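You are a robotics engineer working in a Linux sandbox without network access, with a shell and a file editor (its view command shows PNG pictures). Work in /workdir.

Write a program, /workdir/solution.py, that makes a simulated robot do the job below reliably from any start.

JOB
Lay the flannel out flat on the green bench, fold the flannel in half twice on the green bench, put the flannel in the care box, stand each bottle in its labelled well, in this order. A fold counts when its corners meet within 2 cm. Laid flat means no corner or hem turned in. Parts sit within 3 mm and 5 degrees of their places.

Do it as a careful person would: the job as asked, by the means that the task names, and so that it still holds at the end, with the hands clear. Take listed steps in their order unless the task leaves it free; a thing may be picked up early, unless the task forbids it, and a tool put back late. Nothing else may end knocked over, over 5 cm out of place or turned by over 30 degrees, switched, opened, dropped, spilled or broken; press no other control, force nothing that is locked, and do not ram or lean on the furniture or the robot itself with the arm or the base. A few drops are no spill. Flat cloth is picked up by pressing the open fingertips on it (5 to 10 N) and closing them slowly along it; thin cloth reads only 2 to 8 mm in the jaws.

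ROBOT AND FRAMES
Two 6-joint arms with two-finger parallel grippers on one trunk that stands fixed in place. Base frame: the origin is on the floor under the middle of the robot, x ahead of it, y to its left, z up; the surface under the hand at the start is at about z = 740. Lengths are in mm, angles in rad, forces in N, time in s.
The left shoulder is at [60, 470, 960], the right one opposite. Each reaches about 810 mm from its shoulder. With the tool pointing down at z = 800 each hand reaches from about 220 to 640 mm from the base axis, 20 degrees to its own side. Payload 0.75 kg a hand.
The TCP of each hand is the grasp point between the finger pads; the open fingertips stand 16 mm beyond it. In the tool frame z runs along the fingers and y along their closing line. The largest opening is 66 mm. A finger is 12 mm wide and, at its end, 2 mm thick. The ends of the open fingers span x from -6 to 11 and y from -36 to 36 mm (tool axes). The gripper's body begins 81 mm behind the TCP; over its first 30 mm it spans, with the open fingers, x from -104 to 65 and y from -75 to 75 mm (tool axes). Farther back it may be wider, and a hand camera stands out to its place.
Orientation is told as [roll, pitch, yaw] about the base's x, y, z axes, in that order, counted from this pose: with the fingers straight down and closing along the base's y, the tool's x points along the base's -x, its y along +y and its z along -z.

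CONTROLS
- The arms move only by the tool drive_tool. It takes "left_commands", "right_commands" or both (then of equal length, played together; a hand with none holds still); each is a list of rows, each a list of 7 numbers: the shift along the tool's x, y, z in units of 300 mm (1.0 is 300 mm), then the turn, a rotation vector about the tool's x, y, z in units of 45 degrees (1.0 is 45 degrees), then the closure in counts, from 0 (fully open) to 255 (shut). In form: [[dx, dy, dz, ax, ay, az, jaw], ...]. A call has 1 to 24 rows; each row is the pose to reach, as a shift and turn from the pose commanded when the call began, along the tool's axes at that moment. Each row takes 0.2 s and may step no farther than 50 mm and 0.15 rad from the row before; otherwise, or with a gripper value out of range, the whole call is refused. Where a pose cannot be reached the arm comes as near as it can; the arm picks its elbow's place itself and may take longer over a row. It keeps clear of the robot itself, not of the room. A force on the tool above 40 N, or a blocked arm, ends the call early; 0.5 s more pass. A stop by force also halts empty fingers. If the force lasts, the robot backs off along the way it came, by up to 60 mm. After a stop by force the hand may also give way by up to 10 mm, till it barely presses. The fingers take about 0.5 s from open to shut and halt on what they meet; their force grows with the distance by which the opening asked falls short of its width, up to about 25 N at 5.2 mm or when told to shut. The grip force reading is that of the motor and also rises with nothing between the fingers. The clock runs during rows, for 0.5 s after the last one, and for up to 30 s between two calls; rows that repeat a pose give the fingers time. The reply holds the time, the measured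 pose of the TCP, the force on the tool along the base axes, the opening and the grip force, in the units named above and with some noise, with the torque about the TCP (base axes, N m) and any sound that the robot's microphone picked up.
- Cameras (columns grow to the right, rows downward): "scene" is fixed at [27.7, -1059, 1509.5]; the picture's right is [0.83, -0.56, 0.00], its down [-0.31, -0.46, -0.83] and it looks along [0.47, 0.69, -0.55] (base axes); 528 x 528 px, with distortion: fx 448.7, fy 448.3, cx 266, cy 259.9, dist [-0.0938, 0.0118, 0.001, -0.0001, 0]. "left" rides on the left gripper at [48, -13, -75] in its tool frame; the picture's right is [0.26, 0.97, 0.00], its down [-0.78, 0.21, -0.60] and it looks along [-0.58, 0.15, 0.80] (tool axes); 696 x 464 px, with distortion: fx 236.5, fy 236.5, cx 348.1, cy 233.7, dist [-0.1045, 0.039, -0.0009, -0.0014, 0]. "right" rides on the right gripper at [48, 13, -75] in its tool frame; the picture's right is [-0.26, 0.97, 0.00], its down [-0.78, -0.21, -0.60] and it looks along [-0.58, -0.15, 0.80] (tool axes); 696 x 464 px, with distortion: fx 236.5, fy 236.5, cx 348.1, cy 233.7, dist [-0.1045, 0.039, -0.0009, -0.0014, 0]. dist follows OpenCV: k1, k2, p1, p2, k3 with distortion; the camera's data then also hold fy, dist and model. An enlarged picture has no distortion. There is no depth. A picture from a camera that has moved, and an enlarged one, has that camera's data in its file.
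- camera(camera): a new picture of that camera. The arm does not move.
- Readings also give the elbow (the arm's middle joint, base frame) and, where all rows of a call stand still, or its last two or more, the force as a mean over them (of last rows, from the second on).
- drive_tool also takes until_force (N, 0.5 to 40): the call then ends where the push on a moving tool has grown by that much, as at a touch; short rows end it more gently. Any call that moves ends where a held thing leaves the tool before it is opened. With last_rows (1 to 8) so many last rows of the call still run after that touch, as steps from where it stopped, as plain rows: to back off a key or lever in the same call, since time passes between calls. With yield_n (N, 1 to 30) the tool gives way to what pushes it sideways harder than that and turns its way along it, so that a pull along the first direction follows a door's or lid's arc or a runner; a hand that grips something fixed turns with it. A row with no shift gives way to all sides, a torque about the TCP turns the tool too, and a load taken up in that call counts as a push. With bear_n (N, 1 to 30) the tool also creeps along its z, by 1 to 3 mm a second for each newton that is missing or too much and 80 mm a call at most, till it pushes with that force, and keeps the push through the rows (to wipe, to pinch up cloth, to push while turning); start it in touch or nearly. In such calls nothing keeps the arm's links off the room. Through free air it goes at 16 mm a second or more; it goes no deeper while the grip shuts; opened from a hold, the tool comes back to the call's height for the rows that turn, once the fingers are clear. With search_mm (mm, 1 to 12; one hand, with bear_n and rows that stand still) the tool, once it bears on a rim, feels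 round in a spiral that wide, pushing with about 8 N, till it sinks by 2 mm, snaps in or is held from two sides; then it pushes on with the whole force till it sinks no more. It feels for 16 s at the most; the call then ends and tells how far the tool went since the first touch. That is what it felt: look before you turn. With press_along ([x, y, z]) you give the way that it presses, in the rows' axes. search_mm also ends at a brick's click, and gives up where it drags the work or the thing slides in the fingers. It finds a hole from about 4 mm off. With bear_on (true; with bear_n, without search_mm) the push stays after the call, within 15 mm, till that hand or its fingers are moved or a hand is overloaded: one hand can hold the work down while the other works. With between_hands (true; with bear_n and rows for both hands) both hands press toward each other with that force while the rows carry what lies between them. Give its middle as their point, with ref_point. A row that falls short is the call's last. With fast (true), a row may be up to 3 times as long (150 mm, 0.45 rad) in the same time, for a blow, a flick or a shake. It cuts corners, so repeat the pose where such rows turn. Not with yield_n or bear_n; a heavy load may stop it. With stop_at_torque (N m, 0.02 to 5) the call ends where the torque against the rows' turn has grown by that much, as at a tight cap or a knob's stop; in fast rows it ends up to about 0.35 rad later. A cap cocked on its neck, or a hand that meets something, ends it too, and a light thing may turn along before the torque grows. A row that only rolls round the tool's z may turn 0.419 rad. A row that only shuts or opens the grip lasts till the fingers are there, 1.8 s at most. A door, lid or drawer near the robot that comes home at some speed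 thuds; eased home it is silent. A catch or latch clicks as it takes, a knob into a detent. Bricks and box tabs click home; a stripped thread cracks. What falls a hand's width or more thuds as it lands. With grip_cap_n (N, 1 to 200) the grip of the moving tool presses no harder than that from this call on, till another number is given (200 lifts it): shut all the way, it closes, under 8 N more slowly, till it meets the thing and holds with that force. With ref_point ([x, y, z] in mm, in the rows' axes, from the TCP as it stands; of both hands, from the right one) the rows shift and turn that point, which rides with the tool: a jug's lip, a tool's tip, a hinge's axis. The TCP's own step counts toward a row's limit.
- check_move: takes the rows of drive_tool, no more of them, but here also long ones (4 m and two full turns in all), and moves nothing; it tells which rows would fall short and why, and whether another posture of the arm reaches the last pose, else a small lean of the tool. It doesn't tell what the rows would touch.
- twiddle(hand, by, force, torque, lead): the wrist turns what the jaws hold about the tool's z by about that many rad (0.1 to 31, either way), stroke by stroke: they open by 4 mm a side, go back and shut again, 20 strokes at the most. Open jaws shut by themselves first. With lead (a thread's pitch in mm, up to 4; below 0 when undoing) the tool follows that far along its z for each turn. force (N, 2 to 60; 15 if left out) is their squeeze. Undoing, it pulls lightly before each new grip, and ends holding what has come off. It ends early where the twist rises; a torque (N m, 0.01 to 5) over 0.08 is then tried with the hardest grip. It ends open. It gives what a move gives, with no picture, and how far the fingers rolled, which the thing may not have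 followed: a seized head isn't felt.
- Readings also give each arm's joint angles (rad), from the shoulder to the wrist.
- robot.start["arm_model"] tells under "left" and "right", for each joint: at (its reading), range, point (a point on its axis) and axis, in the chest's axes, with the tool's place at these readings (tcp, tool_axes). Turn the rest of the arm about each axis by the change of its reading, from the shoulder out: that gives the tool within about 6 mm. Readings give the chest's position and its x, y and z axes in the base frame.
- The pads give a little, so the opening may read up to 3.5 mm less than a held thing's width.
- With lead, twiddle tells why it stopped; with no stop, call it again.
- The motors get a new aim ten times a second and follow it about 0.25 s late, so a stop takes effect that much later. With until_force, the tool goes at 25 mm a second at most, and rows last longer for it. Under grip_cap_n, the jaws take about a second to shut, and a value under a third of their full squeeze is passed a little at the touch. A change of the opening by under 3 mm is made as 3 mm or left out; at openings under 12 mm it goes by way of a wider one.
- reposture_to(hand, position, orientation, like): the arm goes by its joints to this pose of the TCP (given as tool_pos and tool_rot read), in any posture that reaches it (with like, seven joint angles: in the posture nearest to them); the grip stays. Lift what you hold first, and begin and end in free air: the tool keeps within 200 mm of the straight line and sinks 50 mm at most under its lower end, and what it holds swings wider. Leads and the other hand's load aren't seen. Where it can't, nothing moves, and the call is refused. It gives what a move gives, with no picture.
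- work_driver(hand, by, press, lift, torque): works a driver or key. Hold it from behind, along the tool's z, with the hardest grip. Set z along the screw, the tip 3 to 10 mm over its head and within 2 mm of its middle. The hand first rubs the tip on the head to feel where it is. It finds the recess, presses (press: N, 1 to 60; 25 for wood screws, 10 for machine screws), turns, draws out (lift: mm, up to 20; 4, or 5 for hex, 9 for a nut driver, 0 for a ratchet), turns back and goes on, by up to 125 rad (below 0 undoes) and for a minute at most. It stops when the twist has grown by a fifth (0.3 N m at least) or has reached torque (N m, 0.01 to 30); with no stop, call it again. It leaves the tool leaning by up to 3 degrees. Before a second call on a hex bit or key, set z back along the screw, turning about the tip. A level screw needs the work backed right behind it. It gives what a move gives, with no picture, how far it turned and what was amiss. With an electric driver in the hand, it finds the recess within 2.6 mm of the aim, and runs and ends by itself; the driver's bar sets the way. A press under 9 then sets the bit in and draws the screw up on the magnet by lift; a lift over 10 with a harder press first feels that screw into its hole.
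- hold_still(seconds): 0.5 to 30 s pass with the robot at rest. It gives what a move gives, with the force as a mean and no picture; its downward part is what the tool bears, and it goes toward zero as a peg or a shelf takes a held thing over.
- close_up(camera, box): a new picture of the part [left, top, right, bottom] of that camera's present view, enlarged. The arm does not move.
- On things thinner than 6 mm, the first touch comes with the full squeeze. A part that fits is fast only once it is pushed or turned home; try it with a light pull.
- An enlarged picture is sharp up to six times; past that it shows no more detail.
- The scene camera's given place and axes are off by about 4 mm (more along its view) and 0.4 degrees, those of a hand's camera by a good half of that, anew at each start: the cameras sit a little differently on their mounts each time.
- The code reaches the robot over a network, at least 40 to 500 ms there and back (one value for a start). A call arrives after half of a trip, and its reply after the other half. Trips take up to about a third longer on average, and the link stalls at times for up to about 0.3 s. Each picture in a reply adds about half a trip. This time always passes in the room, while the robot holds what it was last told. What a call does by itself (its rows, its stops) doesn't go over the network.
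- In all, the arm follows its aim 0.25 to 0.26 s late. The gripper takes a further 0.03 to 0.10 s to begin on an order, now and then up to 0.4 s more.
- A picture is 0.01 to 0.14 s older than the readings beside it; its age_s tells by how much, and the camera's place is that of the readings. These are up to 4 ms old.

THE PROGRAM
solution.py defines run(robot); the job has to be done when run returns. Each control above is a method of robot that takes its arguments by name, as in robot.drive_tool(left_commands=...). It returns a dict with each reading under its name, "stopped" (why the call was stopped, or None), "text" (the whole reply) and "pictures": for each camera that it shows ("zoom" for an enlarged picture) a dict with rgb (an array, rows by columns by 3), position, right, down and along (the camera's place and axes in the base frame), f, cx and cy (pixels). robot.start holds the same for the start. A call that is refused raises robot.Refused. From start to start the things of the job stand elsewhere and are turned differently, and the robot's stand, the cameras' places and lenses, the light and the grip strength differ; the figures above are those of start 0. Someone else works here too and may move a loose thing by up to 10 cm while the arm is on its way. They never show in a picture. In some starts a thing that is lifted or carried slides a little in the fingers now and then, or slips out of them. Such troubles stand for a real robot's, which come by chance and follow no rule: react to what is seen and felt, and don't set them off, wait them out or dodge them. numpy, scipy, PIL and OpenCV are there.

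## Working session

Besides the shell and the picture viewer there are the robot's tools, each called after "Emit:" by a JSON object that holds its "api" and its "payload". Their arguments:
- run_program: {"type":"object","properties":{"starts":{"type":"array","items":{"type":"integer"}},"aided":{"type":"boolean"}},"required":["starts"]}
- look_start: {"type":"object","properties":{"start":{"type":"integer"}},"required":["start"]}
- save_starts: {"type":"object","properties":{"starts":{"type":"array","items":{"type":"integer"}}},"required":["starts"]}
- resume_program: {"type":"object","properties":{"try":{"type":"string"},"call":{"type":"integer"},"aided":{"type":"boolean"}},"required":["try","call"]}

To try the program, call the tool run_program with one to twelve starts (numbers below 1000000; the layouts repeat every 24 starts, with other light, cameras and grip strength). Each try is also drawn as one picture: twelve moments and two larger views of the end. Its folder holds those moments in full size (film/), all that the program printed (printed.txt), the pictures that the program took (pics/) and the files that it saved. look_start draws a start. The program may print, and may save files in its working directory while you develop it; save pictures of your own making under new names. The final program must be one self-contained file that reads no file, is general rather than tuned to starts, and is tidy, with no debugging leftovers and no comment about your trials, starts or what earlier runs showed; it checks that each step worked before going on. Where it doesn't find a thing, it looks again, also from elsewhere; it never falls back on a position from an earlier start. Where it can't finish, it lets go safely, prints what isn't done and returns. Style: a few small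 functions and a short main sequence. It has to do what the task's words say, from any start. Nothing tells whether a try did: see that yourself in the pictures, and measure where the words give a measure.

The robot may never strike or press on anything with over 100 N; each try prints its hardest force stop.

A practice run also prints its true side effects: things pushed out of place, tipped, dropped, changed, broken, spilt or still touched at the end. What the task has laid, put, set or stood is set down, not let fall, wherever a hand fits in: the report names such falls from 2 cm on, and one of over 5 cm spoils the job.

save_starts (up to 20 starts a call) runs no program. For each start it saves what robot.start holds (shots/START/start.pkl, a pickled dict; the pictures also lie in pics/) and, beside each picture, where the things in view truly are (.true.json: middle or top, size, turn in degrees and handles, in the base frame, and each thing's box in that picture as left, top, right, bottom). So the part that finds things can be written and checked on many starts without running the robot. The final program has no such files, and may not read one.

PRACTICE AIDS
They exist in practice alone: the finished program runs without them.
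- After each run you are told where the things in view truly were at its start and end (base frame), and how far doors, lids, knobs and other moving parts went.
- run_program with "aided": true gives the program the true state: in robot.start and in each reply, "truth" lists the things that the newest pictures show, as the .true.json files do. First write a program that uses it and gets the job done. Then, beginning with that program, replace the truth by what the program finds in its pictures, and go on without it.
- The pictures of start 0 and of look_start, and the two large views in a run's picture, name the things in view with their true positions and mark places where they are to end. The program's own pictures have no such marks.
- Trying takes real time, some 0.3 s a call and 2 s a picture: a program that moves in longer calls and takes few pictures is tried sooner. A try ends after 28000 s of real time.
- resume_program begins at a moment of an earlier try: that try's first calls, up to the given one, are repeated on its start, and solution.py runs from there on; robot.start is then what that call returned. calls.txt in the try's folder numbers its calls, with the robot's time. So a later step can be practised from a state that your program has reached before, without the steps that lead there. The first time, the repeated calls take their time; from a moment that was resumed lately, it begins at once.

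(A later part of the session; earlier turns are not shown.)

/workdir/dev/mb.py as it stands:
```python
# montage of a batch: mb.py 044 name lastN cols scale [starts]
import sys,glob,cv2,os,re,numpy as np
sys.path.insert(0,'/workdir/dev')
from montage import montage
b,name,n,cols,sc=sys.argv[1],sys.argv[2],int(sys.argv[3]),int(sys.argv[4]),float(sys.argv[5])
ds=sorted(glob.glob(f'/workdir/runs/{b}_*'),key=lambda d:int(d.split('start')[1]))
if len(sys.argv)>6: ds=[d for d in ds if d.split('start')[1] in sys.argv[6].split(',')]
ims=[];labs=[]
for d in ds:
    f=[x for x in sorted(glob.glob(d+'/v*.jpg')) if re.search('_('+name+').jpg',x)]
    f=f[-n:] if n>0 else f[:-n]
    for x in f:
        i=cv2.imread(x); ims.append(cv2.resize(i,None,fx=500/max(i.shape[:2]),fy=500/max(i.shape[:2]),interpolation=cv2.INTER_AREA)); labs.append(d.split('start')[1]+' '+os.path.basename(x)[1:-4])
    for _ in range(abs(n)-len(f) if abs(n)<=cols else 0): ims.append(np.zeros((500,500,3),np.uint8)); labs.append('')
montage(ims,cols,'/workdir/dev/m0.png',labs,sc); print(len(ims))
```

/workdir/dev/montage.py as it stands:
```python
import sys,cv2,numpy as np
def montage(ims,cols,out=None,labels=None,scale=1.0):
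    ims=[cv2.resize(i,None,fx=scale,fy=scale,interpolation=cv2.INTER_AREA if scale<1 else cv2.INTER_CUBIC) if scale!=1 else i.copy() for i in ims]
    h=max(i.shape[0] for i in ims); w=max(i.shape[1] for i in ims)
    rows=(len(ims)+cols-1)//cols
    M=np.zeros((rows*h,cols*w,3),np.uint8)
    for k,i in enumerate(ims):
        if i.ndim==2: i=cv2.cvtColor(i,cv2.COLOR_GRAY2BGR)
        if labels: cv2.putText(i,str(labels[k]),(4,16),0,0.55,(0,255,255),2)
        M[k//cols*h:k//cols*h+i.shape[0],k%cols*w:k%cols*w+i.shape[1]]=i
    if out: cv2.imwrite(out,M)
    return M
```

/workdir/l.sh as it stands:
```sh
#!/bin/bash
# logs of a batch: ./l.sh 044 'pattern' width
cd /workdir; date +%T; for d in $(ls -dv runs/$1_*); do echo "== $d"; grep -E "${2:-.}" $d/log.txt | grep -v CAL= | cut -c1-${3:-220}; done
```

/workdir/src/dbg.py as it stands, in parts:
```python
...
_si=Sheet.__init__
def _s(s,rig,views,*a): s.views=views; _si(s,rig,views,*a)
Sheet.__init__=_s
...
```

Emit:
{"api": "run_program", "payload": {"starts": [30,31,33,35,36,37,38,39,40,42,43,45], "aided": true}}

```text
start 30: the program crashed; ended at 550 s after 332 calls; force stops 0; side effects: none; picture: runs/087_start30/film.png
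truly, at the start (base frame, mm): flannel middle [501.0, 163.0, 764.0], its own corners [[552.0, 144.0, 741.0], [515.0, 48.0, 748.0], [477.0, 132.0, 750.0], [505.0, 312.0, 742.0]], 23% lying open; green bench top [548.0, -130.0, 740.0], turned -90.0 degrees; care box top [418.0, -394.0, 744.0], turned -90.0 degrees; polish bottle middle [671.0, -431.0, 791.0], turned -66.0 degrees; oil bottle middle [664.0, -347.0, 785.0], turned 124.0 degrees; saddle middle [458.0, -930.0, 747.0], turned -95.0 degrees; height wheel middle [413.0, -995.0, 744.0], turned -90.0 degrees
truly, at the end (base frame, mm): flannel middle [370.0, 153.0, 745.0], its own corners [[441.0, 82.0, 743.0], [418.0, 92.0, 745.0], [439.0, 91.0, 747.0], [441.0, 80.0, 741.0]], 27% lying open; green bench top [548.0, -130.0, 740.0], turned -90.0 degrees; care box top [418.0, -394.0, 744.0], turned -90.0 degrees; polish bottle middle [671.0, -431.0, 791.0], turned -66.0 degrees; oil bottle middle [664.0, -347.0, 785.0], turned 124.0 degrees; care box middle [418.0, -420.0, 756.0], turned -90.0 degrees
Traceback (most recent call last):
  File "solution.py", line 1609, in run
    put_away(rig); say('AWAY',meet())
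    ~~~~~~~~^^^^^
  File "solution.py", line 1447, in put_away
    stack = fold(rig, sheet, size)
  File "solution.py", line 1376, in fold
    stack = from_overhead(rig, "left", rig.tip("left") + 85 * LEFT)
  File "solution.py", line 1356, in from_overhead
    return Sheet(rig, [rig.look(hand, [*pixels.min(0), *pixels.max(0)])], height=9 if boxed else 5, boxed=boxed)
TypeError: _s() got an unexpected keyword argument 'height'

start 31: the program crashed; ended at 722 s after 385 calls; force stops 0; side effects: none; picture: runs/087_start31/film.png
truly, at the start (base frame, mm): flannel middle [424.0, 238.0, 760.0], its own corners [[485.0, 242.0, 741.0], [520.0, 173.0, 759.0], [385.0, 178.0, 748.0], [404.0, 365.0, 741.0]], 26% lying open; green bench top [548.0, 20.0, 740.0], turned -90.0 degrees; care box top [418.0, -244.0, 744.0], turned -90.0 degrees; polish bottle middle [605.0, -277.0, 791.0], turned -21.0 degrees; oil bottle middle [603.0, -184.0, 785.0], turned -55.0 degrees; saddle middle [458.0, -780.0, 747.0], turned -95.0 degrees; height wheel middle [413.0, -845.0, 744.0], turned -90.0 degrees; saddle middle [508.0, -780.0, 747.0], turned -91.0 degrees; tailpiece middle [523.0, -835.0, 747.0], turned -92.0 degrees; saddle middle [558.0, -780.0, 747.0], turned -87.0 degrees; bridge bar middle [523.0, -895.0, 745.0], turned -88.0 degrees; saddle middle [608.0, -780.0, 747.0], turned -83.0 degrees
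truly, at the end (base frame, mm): flannel middle [381.0, 148.0, 747.0], its own corners [[456.0, 159.0, 750.0], [465.0, 98.0, 752.0], [508.0, 84.0, 742.0], [313.0, 28.0, 746.0]], 36% lying open; green bench top [548.0, 20.0, 740.0], turned -90.0 degrees; care box top [418.0, -254.0, 744.0], turned -88.0 degrees; polish bottle middle [605.0, -277.0, 791.0], turned -21.0 degrees; oil bottle middle [594.0, -456.0, 785.0], turned -77.0 degrees; care box middle [419.0, -280.0, 756.0], turned -88.0 degrees
Traceback (most recent call last):
  File "solution.py", line 1609, in run
    put_away(rig); say('AWAY',meet())
    ~~~~~~~~^^^^^
  File "solution.py", line 1447, in put_away
    stack = fold(rig, sheet, size)
  File "solution.py", line 1376, in fold
    stack = from_overhead(rig, "left", rig.tip("left") + 85 * LEFT)
  File "solution.py", line 1356, in from_overhead
    return Sheet(rig, [rig.look(hand, [*pixels.min(0), *pixels.max(0)])], height=9 if boxed else 5, boxed=boxed)
TypeError: _s() got an unexpected keyword argument 'height'

start 33: the program crashed; ended at 460 s after 244 calls; force stops 0; side effects: none; picture: runs/087_start33/film.png
truly, at the start (base frame, mm): flannel middle [495.0, 362.0, 763.0], its own corners [[532.0, 371.0, 741.0], [522.0, 273.0, 741.0], [460.0, 315.0, 741.0], [453.0, 494.0, 742.0]], 25% lying open; green bench top [598.0, 20.0, 740.0], turned -90.0 degrees; care box top [468.0, -244.0, 744.0], turned -90.0 degrees; polish bottle middle [709.0, -232.0, 791.0], turned 159.0 degrees; oil bottle middle [734.0, -336.0, 785.0], turned 10.0 degrees; saddle middle [508.0, -780.0, 747.0], turned -95.0 degrees; height wheel middle [463.0, -845.0, 744.0], turned -90.0 degrees; saddle middle [558.0, -780.0, 747.0], turned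 -91.0 degrees; tailpiece middle [573.0, -835.0, 747.0], turned -92.0 degrees; saddle middle [608.0, -780.0, 747.0], turned -87.0 degrees; bridge bar middle [573.0, -895.0, 745.0], turned -88.0 degrees; saddle middle [658.0, -780.0, 747.0], turned -83.0 degrees
truly, at the end (base frame, mm): flannel middle [390.0, 157.0, 744.0], its own corners [[459.0, 86.0, 747.0], [463.0, 84.0, 742.0], [458.0, 84.0, 742.0], [462.0, 90.0, 748.0]], 26% lying open; green bench top [598.0, 20.0, 740.0], turned -90.0 degrees; care box top [468.0, -244.0, 744.0], turned -90.0 degrees; polish bottle middle [642.0, -451.0, 791.0], turned 179.0 degrees; oil bottle middle [734.0, -336.0, 785.0], turned 10.0 degrees; care box middle [468.0, -270.0, 756.0], turned -90.0 degrees
Traceback (most recent call last):
  File "solution.py", line 1609, in run
    put_away(rig); say('AWAY',meet())
    ~~~~~~~~^^^^^
  File "solution.py", line 1447, in put_away
    stack = fold(rig, sheet, size)
  File "solution.py", line 1376, in fold
    stack = from_overhead(rig, "left", rig.tip("left") + 85 * LEFT)
  File "solution.py", line 1356, in from_overhead
    return Sheet(rig, [rig.look(hand, [*pixels.min(0), *pixels.max(0)])], height=9 if boxed else 5, boxed=boxed)
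TypeError: _s() got an unexpected keyword argument 'height'

start 35: the program crashed; ended at 523 s after 281 calls; force stops 0; side effects: none; picture: runs/087_start35/film.png
truly, at the start (base frame, mm): flannel middle [526.0, 308.0, 762.0], its own corners [[567.0, 295.0, 741.0], [504.0, 212.0, 741.0], [444.0, 307.0, 745.0], [533.0, 444.0, 741.0]], 22% lying open; green bench top [548.0, -30.0, 740.0], turned -90.0 degrees; care box top [418.0, -294.0, 744.0], turned -90.0 degrees; polish bottle middle [657.0, -338.0, 791.0], turned 15.0 degrees; oil bottle middle [662.0, -428.0, 785.0], turned 119.0 degrees; saddle middle [458.0, -830.0, 747.0], turned -95.0 degrees; height wheel middle [413.0, -895.0, 744.0], turned -90.0 degrees; saddle middle [508.0, -830.0, 747.0], turned -91.0 degrees; tailpiece middle [523.0, -885.0, 747.0], turned -92.0 degrees; saddle middle [558.0, -830.0, 747.0], turned -87.0 degrees; bridge bar middle [523.0, -945.0, 745.0], turned -88.0 degrees
truly, at the end (base frame, mm): flannel middle [375.0, 133.0, 744.0], its own corners [[448.0, 61.0, 745.0], [444.0, 56.0, 742.0], [437.0, 60.0, 758.0], [432.0, 54.0, 746.0]], 27% lying open; green bench top [548.0, -30.0, 740.0], turned -90.0 degrees; care box top [418.0, -294.0, 744.0], turned -90.0 degrees; polish bottle middle [657.0, -338.0, 791.0], turned 15.0 degrees; oil bottle middle [662.0, -428.0, 785.0], turned 119.0 degrees; care box middle [418.0, -320.0, 756.0], turned -90.0 degrees
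Traceback (most recent call last):
  File "solution.py", line 1609, in run
    put_away(rig); say('AWAY',meet())
    ~~~~~~~~^^^^^
  File "solution.py", line 1447, in put_away
    stack = fold(rig, sheet, size)
  File "solution.py", line 1376, in fold
    stack = from_overhead(rig, "left", rig.tip("left") + 85 * LEFT)
  File "solution.py", line 1356, in from_overhead
    return Sheet(rig, [rig.look(hand, [*pixels.min(0), *pixels.max(0)])], height=9 if boxed else 5, boxed=boxed)
TypeError: _s() got an unexpected keyword argument 'height'

start 36: the program crashed; ended at 707 s after 364 calls; force stops 1, the hardest at 40 N; side effects: none; picture: runs/087_start36/film.png
truly, at the start (base frame, mm): flannel middle [478.0, 189.0, 765.0], its own corners [[521.0, 176.0, 741.0], [460.0, 90.0, 741.0], [436.0, 146.0, 742.0], [483.0, 332.0, 741.0]], 24% lying open; green bench top [498.0, -80.0, 740.0], turned -90.0 degrees; care box top [368.0, -344.0, 744.0], turned -90.0 degrees; polish bottle middle [622.0, -233.0, 791.0], turned 86.0 degrees; oil bottle middle [704.0, -268.0, 785.0], turned 151.0 degrees; saddle middle [408.0, -880.0, 747.0], turned -95.0 degrees; height wheel middle [363.0, -945.0, 744.0], turned -90.0 degrees; saddle middle [458.0, -880.0, 747.0], turned -91.0 degrees; saddle middle [508.0, -880.0, 747.0], turned -87.0 degrees; tailpiece middle [473.0, -935.0, 747.0], turned -92.0 degrees; saddle middle [558.0, -880.0, 747.0], turned -83.0 degrees; bridge bar middle [473.0, -995.0, 745.0], turned -88.0 degrees; wooden thumb rest middle [578.0, -965.0, 748.0], turned -90.0 degrees; care box middle [368.0, -370.0, 756.0], turned -90.0 degrees
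truly, at the end (base frame, mm): flannel middle [381.0, 41.0, 742.0], its own corners [[455.0, 188.0, 742.0], [451.0, -105.0, 745.0], [455.0, -104.0, 749.0], [455.0, 183.0, 744.0]], 50% lying open; green bench top [498.0, -80.0, 740.0], turned -90.0 degrees; care box top [368.0, -344.0, 744.0], turned -90.0 degrees; polish bottle middle [549.0, -451.0, 791.0], turned 65.0 degrees; oil bottle middle [542.0, -540.0, 785.0], turned 160.0 degrees; blue plug middle [416.0, 590.0, 747.0], turned -90.0 degrees; care box middle [368.0, -370.0, 756.0], turned -90.0 degrees; blue lead middle [299.0, 650.0, 743.0]; blue plug middle [416.0, 710.0, 747.0], turned -90.0 degrees; white plug middle [410.0, 759.0, 746.0], turned -90.0 degrees
Traceback (most recent call last):
  File "solution.py", line 1609, in run
    put_away(rig); say('AWAY',meet())
    ~~~~~~~~^^^^^
  File "solution.py", line 1444, in put_away
    take_out(rig)
    ~~~~~~~~^^^^^
  File "solution.py", line 1428, in take_out
    stack = from_overhead(rig, "right", on_box(rig.box, STILL), boxed=True)
  File "solution.py", line 1356, in from_overhead
    return Sheet(rig, [rig.look(hand, [*pixels.min(0), *pixels.max(0)])], height=9 if boxed else 5, boxed=boxed)
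TypeError: _s() got an unexpected keyword argument 'height'

start 37: the program ran to its end; ended at 853 s after 440 calls; force stops 0; side effects: none; picture: runs/087_start37/film.png
truly, at the start (base frame, mm): flannel middle [464.0, 234.0, 765.0], its own corners [[506.0, 218.0, 741.0], [471.0, 122.0, 749.0], [418.0, 205.0, 741.0], [458.0, 384.0, 756.0]], 23% lying open; green bench top [498.0, -80.0, 740.0], turned -90.0 degrees; care box top [368.0, -344.0, 744.0], turned -90.0 degrees; polish bottle middle [613.0, -206.0, 791.0], turned -37.0 degrees; oil bottle middle [668.0, -443.0, 785.0], turned -127.0 degrees; care box middle [368.0, -370.0, 756.0], turned -90.0 degrees
truly, at the end (base frame, mm): flannel middle [446.0, -10.0, 742.0], its own corners [[287.0, 125.0, 743.0], [302.0, -164.0, 748.0], [611.0, -145.0, 741.0], [594.0, 144.0, 743.0]], 98% lying open; green bench top [498.0, -80.0, 740.0], turned -90.0 degrees; care box top [368.0, -344.0, 744.0], turned -90.0 degrees; polish bottle middle [545.0, -451.0, 791.0], turned -60.0 degrees; oil bottle middle [668.0, -443.0, 785.0], turned -127.0 degrees; blue plug middle [416.0, 590.0, 747.0], turned -90.0 degrees; blue lead middle [299.0, 650.0, 743.0]; care box middle [368.0, -370.0, 756.0], turned -90.0 degrees; blue plug middle [416.0, 710.0, 747.0], turned -90.0 degrees; white plug middle [410.0, 759.0, 746.0], turned -90.0 degrees

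start 38: the program ran to its end; ended at 748 s after 434 calls; force stops 0; side effects: none; picture: runs/087_start38/film.png
truly, at the start (base frame, mm): flannel middle [449.0, 288.0, 760.0], its own corners [[500.0, 277.0, 741.0], [446.0, 199.0, 741.0], [367.0, 279.0, 749.0], [436.0, 430.0, 741.0]], 23% lying open; green bench top [548.0, 20.0, 740.0], turned -90.0 degrees; care box top [418.0, -244.0, 744.0], turned -90.0 degrees; polish bottle middle [581.0, -433.0, 791.0], turned -155.0 degrees; oil bottle middle [648.0, -292.0, 785.0], turned 88.0 degrees; saddle middle [458.0, -780.0, 747.0], turned -95.0 degrees; height wheel middle [413.0, -845.0, 744.0], turned -90.0 degrees; saddle middle [508.0, -780.0, 747.0], turned -91.0 degrees; tailpiece middle [523.0, -835.0, 747.0], turned -92.0 degrees; saddle middle [558.0, -780.0, 747.0], turned -87.0 degrees; bridge bar middle [523.0, -895.0, 745.0], turned -88.0 degrees; saddle middle [608.0, -780.0, 747.0], turned -83.0 degrees; wooden thumb rest middle [628.0, -865.0, 748.0], turned -90.0 degrees
truly, at the end (base frame, mm): flannel middle [395.0, 35.0, 743.0], its own corners [[318.0, 196.0, 747.0], [547.0, 172.0, 741.0], [511.0, -134.0, 748.0], [300.0, -74.0, 742.0]], 84% lying open; green bench top [548.0, 20.0, 740.0], turned -90.0 degrees; care box top [418.0, -244.0, 744.0], turned -90.0 degrees; polish bottle middle [581.0, -433.0, 791.0], turned -155.0 degrees; oil bottle middle [648.0, -292.0, 785.0], turned 88.0 degrees; care box middle [418.0, -270.0, 756.0], turned -90.0 degrees; blue plug middle [466.0, 690.0, 747.0], turned -90.0 degrees; blue lead middle [349.0, 750.0, 743.0]

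start 39: the program crashed; ended at 480 s after 300 calls; force stops 0; side effects: none; picture: runs/087_start39/film.png
truly, at the start (base frame, mm): flannel middle [359.0, 308.0, 767.0], its own corners [[405.0, 289.0, 741.0], [361.0, 200.0, 741.0], [317.0, 288.0, 741.0], [342.0, 450.0, 767.0]], 20% lying open; green bench top [498.0, 20.0, 740.0], turned -90.0 degrees; care box top [368.0, -244.0, 744.0], turned -90.0 degrees; polish bottle middle [571.0, -374.0, 791.0], turned 156.0 degrees; oil bottle middle [582.0, -58.0, 785.0], turned 55.0 degrees; care box middle [368.0, -270.0, 756.0], turned -90.0 degrees
truly, at the end (base frame, mm): flannel middle [368.0, 134.0, 746.0], its own corners [[433.0, 46.0, 741.0], [432.0, 61.0, 746.0], [423.0, 61.0, 741.0], [443.0, 71.0, 744.0]], 27% lying open; green bench top [498.0, 20.0, 740.0], turned -90.0 degrees; care box top [368.0, -244.0, 744.0], turned -90.0 degrees; polish bottle middle [571.0, -374.0, 791.0], turned 156.0 degrees; oil bottle middle [546.0, -458.0, 785.0], turned 30.0 degrees; care box middle [368.0, -270.0, 756.0], turned -90.0 degrees; saddle middle [408.0, -780.0, 747.0], turned -95.0 degrees
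Traceback (most recent call last):
  File "solution.py", line 1609, in run
    put_away(rig); say('AWAY',meet())
    ~~~~~~~~^^^^^
  File "solution.py", line 1447, in put_away
    stack = fold(rig, sheet, size)
  File "solution.py", line 1376, in fold
    stack = from_overhead(rig, "left", rig.tip("left") + 85 * LEFT)
  File "solution.py", line 1356, in from_overhead
    return Sheet(rig, [rig.look(hand, [*pixels.min(0), *pixels.max(0)])], height=9 if boxed else 5, boxed=boxed)
TypeError: _s() got an unexpected keyword argument 'height'

start 40: the program ran to its end; ended at 785 s after 408 calls; force stops 0; side effects: none; picture: runs/087_start40/film.png
truly, at the start (base frame, mm): flannel middle [432.0, 366.0, 761.0], its own corners [[471.0, 359.0, 741.0], [432.0, 270.0, 745.0], [371.0, 322.0, 747.0], [386.0, 498.0, 741.0]], 23% lying open; green bench top [498.0, 20.0, 740.0], turned -90.0 degrees; care box top [368.0, -244.0, 744.0], turned -90.0 degrees; polish bottle middle [532.0, -155.0, 791.0], turned -52.0 degrees; oil bottle middle [616.0, -323.0, 785.0], turned 44.0 degrees; saddle middle [408.0, -780.0, 747.0], turned -95.0 degrees; saddle middle [458.0, -780.0, 747.0], turned -91.0 degrees; height wheel middle [363.0, -845.0, 744.0], turned -90.0 degrees; saddle middle [508.0, -780.0, 747.0], turned -87.0 degrees; tailpiece middle [473.0, -835.0, 747.0], turned -92.0 degrees; saddle middle [558.0, -780.0, 747.0], turned -83.0 degrees; bridge bar middle [473.0, -895.0, 745.0], turned -88.0 degrees; wooden thumb rest middle [578.0, -865.0, 748.0], turned -90.0 degrees; black knurled knob middle [633.0, -840.0, 749.0], turned -90.0 degrees
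truly, at the end (base frame, mm): flannel middle [428.0, 64.0, 743.0], its own corners [[540.0, -97.0, 741.0], [289.0, -55.0, 741.0], [293.0, 231.0, 746.0], [572.0, 196.0, 751.0]], 93% lying open; green bench top [498.0, 20.0, 740.0], turned -90.0 degrees; care box top [368.0, -244.0, 744.0], turned -90.0 degrees; polish bottle middle [549.0, -452.0, 791.0], turned -84.0 degrees; oil bottle middle [616.0, -323.0, 785.0], turned 44.0 degrees; care box middle [368.0, -270.0, 756.0], turned -90.0 degrees; blue plug middle [416.0, 690.0, 747.0], turned -90.0 degrees; blue lead middle [299.0, 750.0, 743.0]

start 42: the program ran to its end; ended at 747 s after 422 calls; force stops 0; side effects: none; picture: runs/087_start42/film.png
truly, at the start (base frame, mm): flannel middle [461.0, 294.0, 762.0], its own corners [[525.0, 290.0, 741.0], [500.0, 189.0, 743.0], [392.0, 263.0, 745.0], [476.0, 431.0, 741.0]], 25% lying open; green bench top [598.0, 20.0, 740.0], turned -90.0 degrees; care box top [468.0, -244.0, 744.0], turned -90.0 degrees; polish bottle middle [680.0, -195.0, 791.0], turned -58.0 degrees; oil bottle middle [502.0, -76.0, 785.0], turned -84.0 degrees; saddle middle [508.0, -780.0, 747.0], turned -95.0 degrees; height wheel middle [463.0, -845.0, 744.0], turned -90.0 degrees; saddle middle [558.0, -780.0, 747.0], turned -91.0 degrees; tailpiece middle [573.0, -835.0, 747.0], turned -92.0 degrees; saddle middle [608.0, -780.0, 747.0], turned -87.0 degrees; bridge bar middle [573.0, -895.0, 745.0], turned -88.0 degrees; saddle middle [658.0, -780.0, 747.0], turned -83.0 degrees; wooden thumb rest middle [678.0, -865.0, 748.0], turned -90.0 degrees
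truly, at the end (base frame, mm): flannel middle [553.0, 52.0, 745.0], its own corners [[479.0, 25.0, 742.0], [583.0, -147.0, 741.0], [388.0, 77.0, 741.0], [605.0, 261.0, 742.0]], 64% lying open; green bench top [598.0, 20.0, 740.0], turned -90.0 degrees; care box top [470.0, -252.0, 744.0], turned -92.0 degrees; polish bottle middle [648.0, -363.0, 791.0], turned -72.0 degrees; oil bottle middle [648.0, -454.0, 785.0], turned -124.0 degrees; blue lead middle [399.0, 750.0, 743.0]; care box middle [469.0, -278.0, 756.0], turned -92.0 degrees; blue plug middle [516.0, 690.0, 747.0], turned -90.0 degrees; blue plug middle [516.0, 810.0, 747.0], turned -90.0 degrees

start 43: the program crashed; ended at 750 s after 432 calls; force stops 0; side effects: none; picture: runs/087_start43/film.png
truly, at the start (base frame, mm): flannel middle [453.0, 260.0, 764.0], its own corners [[490.0, 243.0, 741.0], [412.0, 180.0, 741.0], [406.0, 223.0, 741.0], [419.0, 386.0, 769.0]], 22% lying open; green bench top [548.0, -30.0, 740.0], turned -90.0 degrees; care box top [418.0, -294.0, 744.0], turned -90.0 degrees; polish bottle middle [687.0, -327.0, 791.0], turned 180.0 degrees; oil bottle middle [577.0, -341.0, 785.0], turned -72.0 degrees; saddle middle [458.0, -830.0, 747.0], turned -95.0 degrees; height wheel middle [413.0, -895.0, 744.0], turned -90.0 degrees; saddle middle [508.0, -830.0, 747.0], turned -91.0 degrees; tailpiece middle [523.0, -885.0, 747.0], turned -92.0 degrees; saddle middle [558.0, -830.0, 747.0], turned -87.0 degrees; bridge bar middle [523.0, -945.0, 745.0], turned -88.0 degrees; saddle middle [608.0, -830.0, 747.0], turned -83.0 degrees
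truly, at the end (base frame, mm): flannel middle [404.0, 187.0, 748.0], its own corners [[482.0, 234.0, 760.0], [317.0, 59.0, 741.0], [542.0, 132.0, 747.0], [490.0, 177.0, 779.0]], 39% lying open; green bench top [548.0, -30.0, 740.0], turned -90.0 degrees; care box top [418.0, -294.0, 744.0], turned -90.0 degrees; polish bottle middle [687.0, -327.0, 791.0], turned 180.0 degrees; oil bottle middle [577.0, -341.0, 785.0], turned -72.0 degrees
Traceback (most recent call last):
  File "solution.py", line 1609, in run
    put_away(rig); say('AWAY',meet())
    ~~~~~~~~^^^^^
  File "solution.py", line 1447, in put_away
    stack = fold(rig, sheet, size)
  File "solution.py", line 1376, in fold
    stack = from_overhead(rig, "left", rig.tip("left") + 85 * LEFT)
  File "solution.py", line 1356, in from_overhead
    return Sheet(rig, [rig.look(hand, [*pixels.min(0), *pixels.max(0)])], height=9 if boxed else 5, boxed=boxed)
TypeError: _s() got an unexpected keyword argument 'height'

start 45: the program crashed; ended at 548 s after 331 calls; force stops 0; side effects: none; picture: runs/087_start45/film.png
truly, at the start (base frame, mm): flannel middle [438.0, 212.0, 766.0], its own corners [[482.0, 210.0, 741.0], [453.0, 115.0, 741.0], [422.0, 167.0, 743.0], [412.0, 361.0, 748.0]], 23% lying open; green bench top [548.0, -30.0, 740.0], turned -90.0 degrees; care box top [418.0, -294.0, 744.0], turned -90.0 degrees; polish bottle middle [650.0, -289.0, 791.0], turned 113.0 degrees; oil bottle middle [662.0, -366.0, 785.0], turned -59.0 degrees; saddle middle [458.0, -830.0, 747.0], turned -95.0 degrees; height wheel middle [413.0, -895.0, 744.0], turned -90.0 degrees; saddle middle [508.0, -830.0, 747.0], turned -91.0 degrees; tailpiece middle [523.0, -885.0, 747.0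], turned -92.0 degrees; saddle middle [558.0, -830.0, 747.0], turned -87.0 degrees; bridge bar middle [523.0, -945.0, 745.0], turned -88.0 degrees; saddle middle [608.0, -830.0, 747.0], turned -83.0 degrees
truly, at the end (base frame, mm): flannel middle [386.0, 162.0, 744.0], its own corners [[459.0, 100.0, 749.0], [454.0, 94.0, 741.0], [459.0, 92.0, 741.0], [451.0, 93.0, 745.0]], 26% lying open; green bench top [548.0, -30.0, 740.0], turned -90.0 degrees; care box top [418.0, -294.0, 744.0], turned -90.0 degrees; polish bottle middle [595.0, -447.0, 791.0], turned 115.0 degrees; oil bottle middle [662.0, -366.0, 785.0], turned -59.0 degrees; care box middle [418.0, -320.0, 756.0], turned -90.0 degrees
Traceback (most recent call last):
  File "solution.py", line 1609, in run
    put_away(rig); say('AWAY',meet())
    ~~~~~~~~^^^^^
  File "solution.py", line 1447, in put_away
    stack = fold(rig, sheet, size)
  File "solution.py", line 1376, in fold
    stack = from_overhead(rig, "left", rig.tip("left") + 85 * LEFT)
  File "solution.py", line 1356, in from_overhead
    return Sheet(rig, [rig.look(hand, [*pixels.min(0), *pixels.max(0)])], height=9 if boxed else 5, boxed=boxed)
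TypeError: _s() got an unexpected keyword argument 'height'
```

```bash
cd /workdir && sed -i 's/def _s(s,rig,views,\*a): s.views=views; _si(s,rig,views,\*a)/def _s(s,rig,views,*a,**k): s.views=views; _si(s,rig,views,*a,**k)/' src/dbg.py; cat s.sh; ./s.sh 087; ./l.sh 087 'FLAT|fold1|end_taken|fold2|TROUBLE|STOP|clamp' 190 | sed -E 's/open [^ ]+ top [^ ]+//; s/, 7[0-9][0-9]\]/]/g' | grep -v 'held thing'
```

```text
#!/bin/bash
# one line per start of a batch
cd /workdir; date +%T
for d in $(ls -dv runs/$1_*); do echo "${d#*start}: $(grep -E 'survey area|\] (lay|mend|trail|fetch|FLAT|TROUBLE|REPOST|put_down)' $d/log.txt | sed -E 's/.*open 0?([0-9.]+) .*/\1/; s/.*lay flip/F/; s/.*\] lay/L/; s/.*mend.*/m/; s/.*trail.*/t/; s/.*fetch.*/f/; s/.*FLAT/FLAT/; s/.*TROUBLE.*/!/; s/.*REPOST.*/R/; s/.*put_down.*/p/' | tr '\n' ' ')"; done
22:38:35
30: .23 f .33 L .47 L .66 L .54 L .73 L .95 m .96 L .98 .98 
31: .26 f .28 L .45 L .74 f t .37 L .34 f .42 L .6 L .93 L .96 L .99 .99 
33: ! .25 f .34 L .48 L .98 .98 
35: .22 f .26 L .77 L .78 L .85 L .94 m m .96 L .98 .98 
36: .24 f .28 L .52 L .97 m .97 L ! p .96 m m .97 F .81 m .81 L .97 m .98 .98 ! p 
37: .23 f .26 L .42 L .85 L .86 L .89 L .91 L .91 L .92 L .91 L .9 L .91 L .92 F .83 m .83 L 
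38: .23 f .24 L .3 f .32 L .34 L .52 L .92 L .97 L .96 L .95 L .98 m .98 L .94 F 
39: .2 f .24 L .55 f t .43 L .64 L .98 m .98 .98 
40: .23 f .27 L .47 L .46 L .43 L .47 f .47 L .39 L .53 L .49 L .76 L .93 L 
42: .25 f .52 L .77 L .78 L .78 L .77 L .75 L .77 L .69 L .65 L .67 f t .51 L 
43: .22 f .28 L .51 L .96 m .96 L .98 L .99 m 1.0 L .94 L 1.0 m .99 L .94 F .88 m .89 L .98 m .98 .98 
45: .23 f .26 L .54 L .96 m .95 L .95 m .94 F .85 m .84 L .96 m .97 .97 
22:38:35
== runs/087_start30
[282 t=458 r=803] FLAT [[591, -148], [581, 129], [282, 143], [284, -146]]  [277, 289, 300, 307, 405, 424]
[299 t=490 r=849] fold1 [[460, -116], [445, 163], [455, 178], [457, -119]]  [6, 22, 280, 283, 294, 297]
[306 t=507 r=879] clamp right 2.4
[314 t=524 r=910] clamp left 2.2
[318 t=528 r=922] end_taken [[449, -96], [433, 161], [436, 188], [448, -100]]  [6, 36, 259, 263, 284, 288]
[328 t=546 r=972] fold2 [[441, 82], [418, 92], [439, 91], [441, 80]]  [3, 10, 13, 21, 25, 26]
== runs/087_start31
[333 t=621 r=1029] FLAT [[288, 202], [576, 212], [594, -96], [304, -109]]  [288, 290, 309, 311, 421, 427]
[350 t=657 r=1072] fold1 [[436, 168], [445, 245], [513, -55], [352, -127]]  [78, 176, 236, 307, 308, 383]
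[357 t=672 r=1093] clamp right 2.2
[366 t=691 r=1121] clamp left 2.2
[370 t=696 r=1131] end_taken [[439, 178], [437, 227], [520, -29], [334, -109]]  [49, 203, 222, 269, 306, 351]
[381 t=718 r=1170] fold2 [[456, 159], [465, 98], [508, 84], [313, 28]]  [46, 62, 92, 167, 194, 203]
== runs/087_start33
[191 t=341 r=440] FLAT [[629, 195], [621, -95], [309, -79], [319, 213]]  [290, 292, 311, 312, 421, 431]
[210 t=385 r=512] fold1 [[475, 198], [472, -93], [468, -93], [474, 205]]  [4, 7, 291, 291, 298, 298]
[216 t=401 r=547] clamp right 2.0
[225 t=423 r=593] clamp left 2.0
[229 t=430 r=617] end_taken [[454, 211], [466, -80], [462, -80], [452, 216]]  [5, 6, 291, 291, 296, 296]
[240 t=453 r=678] fold2 [[459, 86], [463, 84], [458, 84], [462, 90]]  [5, 5, 5, 7, 9, 9]
== runs/087_start35
[231 t=426 r=687] FLAT [[637, -154], [354, -154], [349, 158], [641, 152]]  [283, 292, 306, 312, 420, 425]
[248 t=460 r=735] fold1 [[454, -127], [447, -132], [452, 183], [450, 183]]  [9, 11, 310, 310, 315, 315]
[254 t=474 r=757] clamp right 2.2
[262 t=491 r=792] clamp left 2.2
[266 t=496 r=813] end_taken [[447, -113], [442, -118], [446, 191], [449, 186]]  [7, 11, 300, 304, 305, 310]
[277 t=518 r=886] fold2 [[448, 61], [444, 56], [437, 60], [432, 54]]  [7, 13, 14, 17, 17, 18]
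== runs/087_start36
[322 t=617 r=818] FLAT [[289, 157], [272, -128], [582, -157], [600, 131]]  [286, 289, 311, 312, 418, 429]
[342 t=656 r=872] fold1 [[460, 180], [459, -116], [464, -116], [460, 174]]  [7, 7, 290, 290, 296, 296]
[348 t=671 r=897] clamp right 2.0
[355 t=687 r=926] STOP stopped in row 6 (left hand): the force on the tool passed its limit at 40 N (the readings are from after the stop); the commanded
[355 t=687 r=926] TROUBLE stopped in row 6 (left hand): the force on the tool passed its limit at 40 N (the readings are from after the stop); the commanded pose is now the measured one
== runs/087_start37
== runs/087_start38
== runs/087_start39
[248 t=387 r=590] FLAT [[577, 202], [283, 230], [263, -83], [550, -96]]  [287, 295, 299, 314, 421, 424]
[265 t=417 r=633] fold1 [[449, 214], [445, 207], [435, -105], [452, -93]]  [11, 23, 300, 307, 312, 319]
[271 t=429 r=656] clamp right 2.0
[279 t=448 r=693] clamp left 2.0
[283 t=452 r=704] end_taken [[442, 229], [433, 223], [426, -89], [444, -77]]  [18, 24, 300, 306, 312, 319]
[296 t=475 r=751] fold2 [[433, 46], [432, 61], [423, 61], [443, 71]]  [10, 15, 16, 18, 23, 27]
== runs/087_start40
== runs/087_start42
== runs/087_start43
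[378 t=645 r=1003] FLAT [[296, 150], [293, -144], [599, -159], [609, 127]]  [286, 294, 306, 314, 416, 433]
[399 t=688 r=1066] fold1 [[448, 132], [320, -120], [572, -32], [451, 233]]  [102, 206, 267, 283, 291, 377]
[405 t=701 r=1085] clamp right 2.0
[413 t=718 r=1111] clamp left 2.8
[417 t=723 r=1120] end_taken [[449, 144], [336, -122], [553, -9], [432, 204]]  [74, 185, 245, 247, 289, 342]
[428 t=744 r=1163] fold2 [[482, 234], [317, 59], [542, 132], [490, 177]]  [61, 76, 119, 213, 237, 241]
== runs/087_start45
[279 t=450 r=686] FLAT [[286, 131], [295, -148], [598, -151], [590, 140]]  [279, 291, 303, 304, 412, 421]
[297 t=479 r=732] fold1 [[465, 178], [461, -112], [468, -114], [464, 178]]  [4, 7, 290, 290, 292, 292]
[303 t=500 r=773] clamp right 2.2
[311 t=518 r=805] clamp left 1.9
[315 t=523 r=819] end_taken [[448, 198], [453, -94], [459, -95], [449, 195]]  [4, 6, 289, 291, 292, 293]
[327 t=544 r=875] fold2 [[459, 100], [454, 94], [459, 92], [451, 93]]  [5, 5, 9, 11, 11, 11]
```

```bash
cd /workdir && python3 dev/mb.py 087 'survey' 8 8 0.45 37,38,40,42,43; for s in 37 43; do grep -E 'survey area|pair|stretched' runs/087_start$s/log.txt | tail -22 | sed -E 's/\[\[.*open/open/' | cut -c1-170; done
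```

```text
40
[270 t=475 r=745] survey area 83344 sides [317. 243. 308. 287.] miss [ 2. 10.  6.  4.] bulk [0.0, 0.11, 0.0, 0.0] open 0.91 top 769.0
[270 t=475 r=746] pair [([285.0, 138.0], 'true', 'end', 0.0, 'c3'), ([295.0, -153.0], 'true', 'end', 0.0, 'c2')]
[285 t=507 r=792] stretched to 229 [2.1, 2.1] [14.4, -12.3, 4.7] [14.2, 11.7, 4.4]
[293 t=525 r=827] survey area 83851 sides [316. 243. 309. 285.] miss [1. 5. 6. 4.] bulk [0.0, 0.05, 0.0, 0.0] open 0.92 top 758.0
[293 t=525 r=827] pair [([289.0, 139.0], 'true', 'end', 0.0, 'c3'), ([295.0, -150.0], 'true', 'end', 0.0, 'c2')]
[312 t=561 r=878] stretched to 228 [2.1, 2.1] [12.1, -10.3, 2.3] [14.1, 10.7, 3.6]
[320 t=580 r=912] survey area 83439 sides [316. 241. 310. 286.] miss [1. 9. 6. 5.] bulk [0.0, 0.12, 0.0, 0.0] open 0.91 top 768.0
[320 t=580 r=912] pair [([288.0, 136.0], 'true', 'end', 0.0, 'c3'), ([294.0, -155.0], 'true', 'end', 0.0, 'c2')]
[334 t=610 r=957] stretched to 215 [2.1, 2.1] [14.8, -12.8, 4.0] [14.0, 11.5, 5.0]
[342 t=629 r=989] survey area 83250 sides [314. 247. 309. 283.] miss [ 1.  9.  6. 11.] bulk [0.0, 0.11, 0.0, 0.01] open 0.9 top 767.0
[342 t=629 r=989] pair [([291.0, 138.0], 'true', 'end', 0.0, 'c3'), ([289.0, -143.0], 'true', 'end', 0.0, 'c2')]
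[356 t=660 r=1030] stretched to 214 [2.1, 2.1] [14.4, -12.6, 4.7] [14.7, 12.4, 4.0]
[364 t=678 r=1061] survey area 83052 sides [315. 248. 307. 280.] miss [1. 9. 5. 3.] bulk [0.0, 0.11, 0.0, 0.0] open 0.91 top 766.0
[364 t=678 r=1061] pair [([289.0, 144.0], 'true', 'end', 0.0, 'c3'), ([292.0, -144.0], 'true', 'end', 0.0, 'c2')]
[378 t=710 r=1101] stretched to 215 [2.1, 2.3] [14.2, -13.2, 5.2] [15.1, 12.8, 5.7]
[386 t=728 r=1132] survey area 83680 sides [315. 249. 309. 282.] miss [ 1. 10.  5.  3.] bulk [0.0, 0.2, 0.0, 0.0] open 0.92 top 768.0
[386 t=728 r=1133] pair [([286.0, 141.0], 'true', 'deep', 0.45, 'c3'), ([295.0, -147.0], 'true', 'deep', 0.0, 'c2')]
[401 t=760 r=1177] stretched to 186 [2.1, 2.3] [14.3, -13.1, 4.9] [14.3, 12.8, 5.7]
[410 t=783 r=1207] survey area 76943 sides [262. 271. 288. 294.] miss [16.  7. 24.  6.] bulk [0.1, 0.11, 0.06, 0.02] open 0.83 top 770.0
[419 t=802 r=1223] survey area 76712 sides [260. 274. 289. 290.] miss [10.  7. 25.  6.] bulk [0.06, 0.12, 0.06, 0.03] open 0.83 top 770.0
[419 t=802 r=1223] pair [([354.0, 117.0], 'true', 'end', 0.0, 'c0'), ([387.0, -161.0], 'true', 'end', 0.0, 'c1')]
[434 t=834 r=1285] stretched to 226 [2.3, 1.9] [14.4, -11.2, 3.4] [13.5, 10.3, 5.0]
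[184 t=273 r=424] pair [([289.0, 151.0], 'no', 'end', 0.0, 'c3'), ([292.0, -125.0], 'true', 'end', 0.0, 'c2')]
[199 t=302 r=473] stretched to 214 [2.4, 2.6] [13.5, -10.5, 3.5] [15.6, 13.2, 4.5]
[207 t=319 r=508] survey area 90947 sides [308. 291. 313. 294.] miss [ 3.  6.  2. 22.] bulk [0.0, 0.0, 0.0, 0.01] open 0.99 top 748.0
[220 t=339 r=525] survey area 90425 sides [309. 292. 310. 291.] miss [ 3.  6.  3. 22.] bulk [0.0, 0.0, 0.0, 0.0] open 1.0 top 748.0
[220 t=339 r=526] pair [([602.0, 144.0], 'true', 'end', 0.5, 'c0'), ([593.0, -144.0], 'true', 'end', 0.45, 'c1')]
[240 t=372 r=582] stretched to 231 [2.2, 2.0] [12.6, -10.6, 2.5] [13.7, 12.7, 3.9]
[250 t=393 r=622] survey area 86445 sides [285. 289. 302. 294.] miss [4. 4. 1. 4.] bulk [0.0, 0.0, 0.0, 0.0] open 0.94 top 756.0
[250 t=393 r=622] pair [([326.0, 148.0], 'true', 'end', 0.0, 'c3'), ([332.0, -138.0], 'true', 'end', 0.0, 'c2')]
[268 t=424 r=669] stretched to 229 [2.6, 2.0] [13.6, -9.9, 1.5] [8.4, 8.3, -0.1]
[276 t=442 r=702] survey area 91582 sides [309. 292. 313. 296.] miss [ 8.  4.  1. 23.] bulk [0.0, 0.0, 0.0, 0.0] open 1.0 top 750.0
[285 t=459 r=719] survey area 91138 sides [309. 293. 313. 295.] miss [ 8.  4.  1. 23.] bulk [0.0, 0.0, 0.0, 0.0] open 0.99 top 750.0
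[285 t=459 r=719] pair [([607.0, 159.0], 'true', 'end', 0.45, 'c0'), ([601.0, -129.0], 'true', 'end', 0.45, 'c1')]
[301 t=488 r=766] stretched to 221 [2.2, 2.4] [12.4, -10.3, 2.0] [13.4, 12.0, 5.4]
[311 t=510 r=801] survey area 86247 sides [311. 292. 267. 298.] miss [ 6. 18.  1.  9.] bulk [0.0, 0.02, 0.0, 0.0] open 0.94 top 757.0
[311 t=510 r=801] pair [([334.0, 165.0], 'true', 'deep', 0.0, 'c3'), ([316.0, -122.0], 'true', 'deep', 0.45, 'c2')]
[326 t=545 r=856] stretched to 213 [1.8, 2.2] [14.1, -12.0, 3.7] [1.8, 3.2, -4.2]
[335 t=566 r=891] survey area 81855 sides [283. 287. 278. 295.] miss [17.  8.  2.  4.] bulk [0.1, 0.04, 0.04, 0.02] open 0.88 top 760.0
[344 t=584 r=908] survey area 81461 sides [279. 288. 279. 292.] miss [8. 8. 2. 8.] bulk [0.08, 0.04, 0.04, 0.02] open 0.89 top 758.0
[344 t=584 r=909] pair [([361.0, 160.0], 'true', 'end', 0.0, 'c0'), ([353.0, -117.0], 'true', 'end', 0.0, 'c1')]
[358 t=611 r=955] stretched to 214 [2.0, 2.2] [13.7, -10.3, 4.2] [14.9, 12.0, 5.3]
[367 t=629 r=986] survey area 90774 sides [303. 294. 312. 296.] miss [ 3.  3. 11.  5.] bulk [0.01, 0.0, 0.16, 0.0] open 0.98 top 765.0
[377 t=645 r=1002] survey area 90770 sides [304. 290. 312. 296.] miss [3. 3. 3. 7.] bulk [0.0, 0.0, 0.04, 0.0] open 0.98 top 754.0
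```

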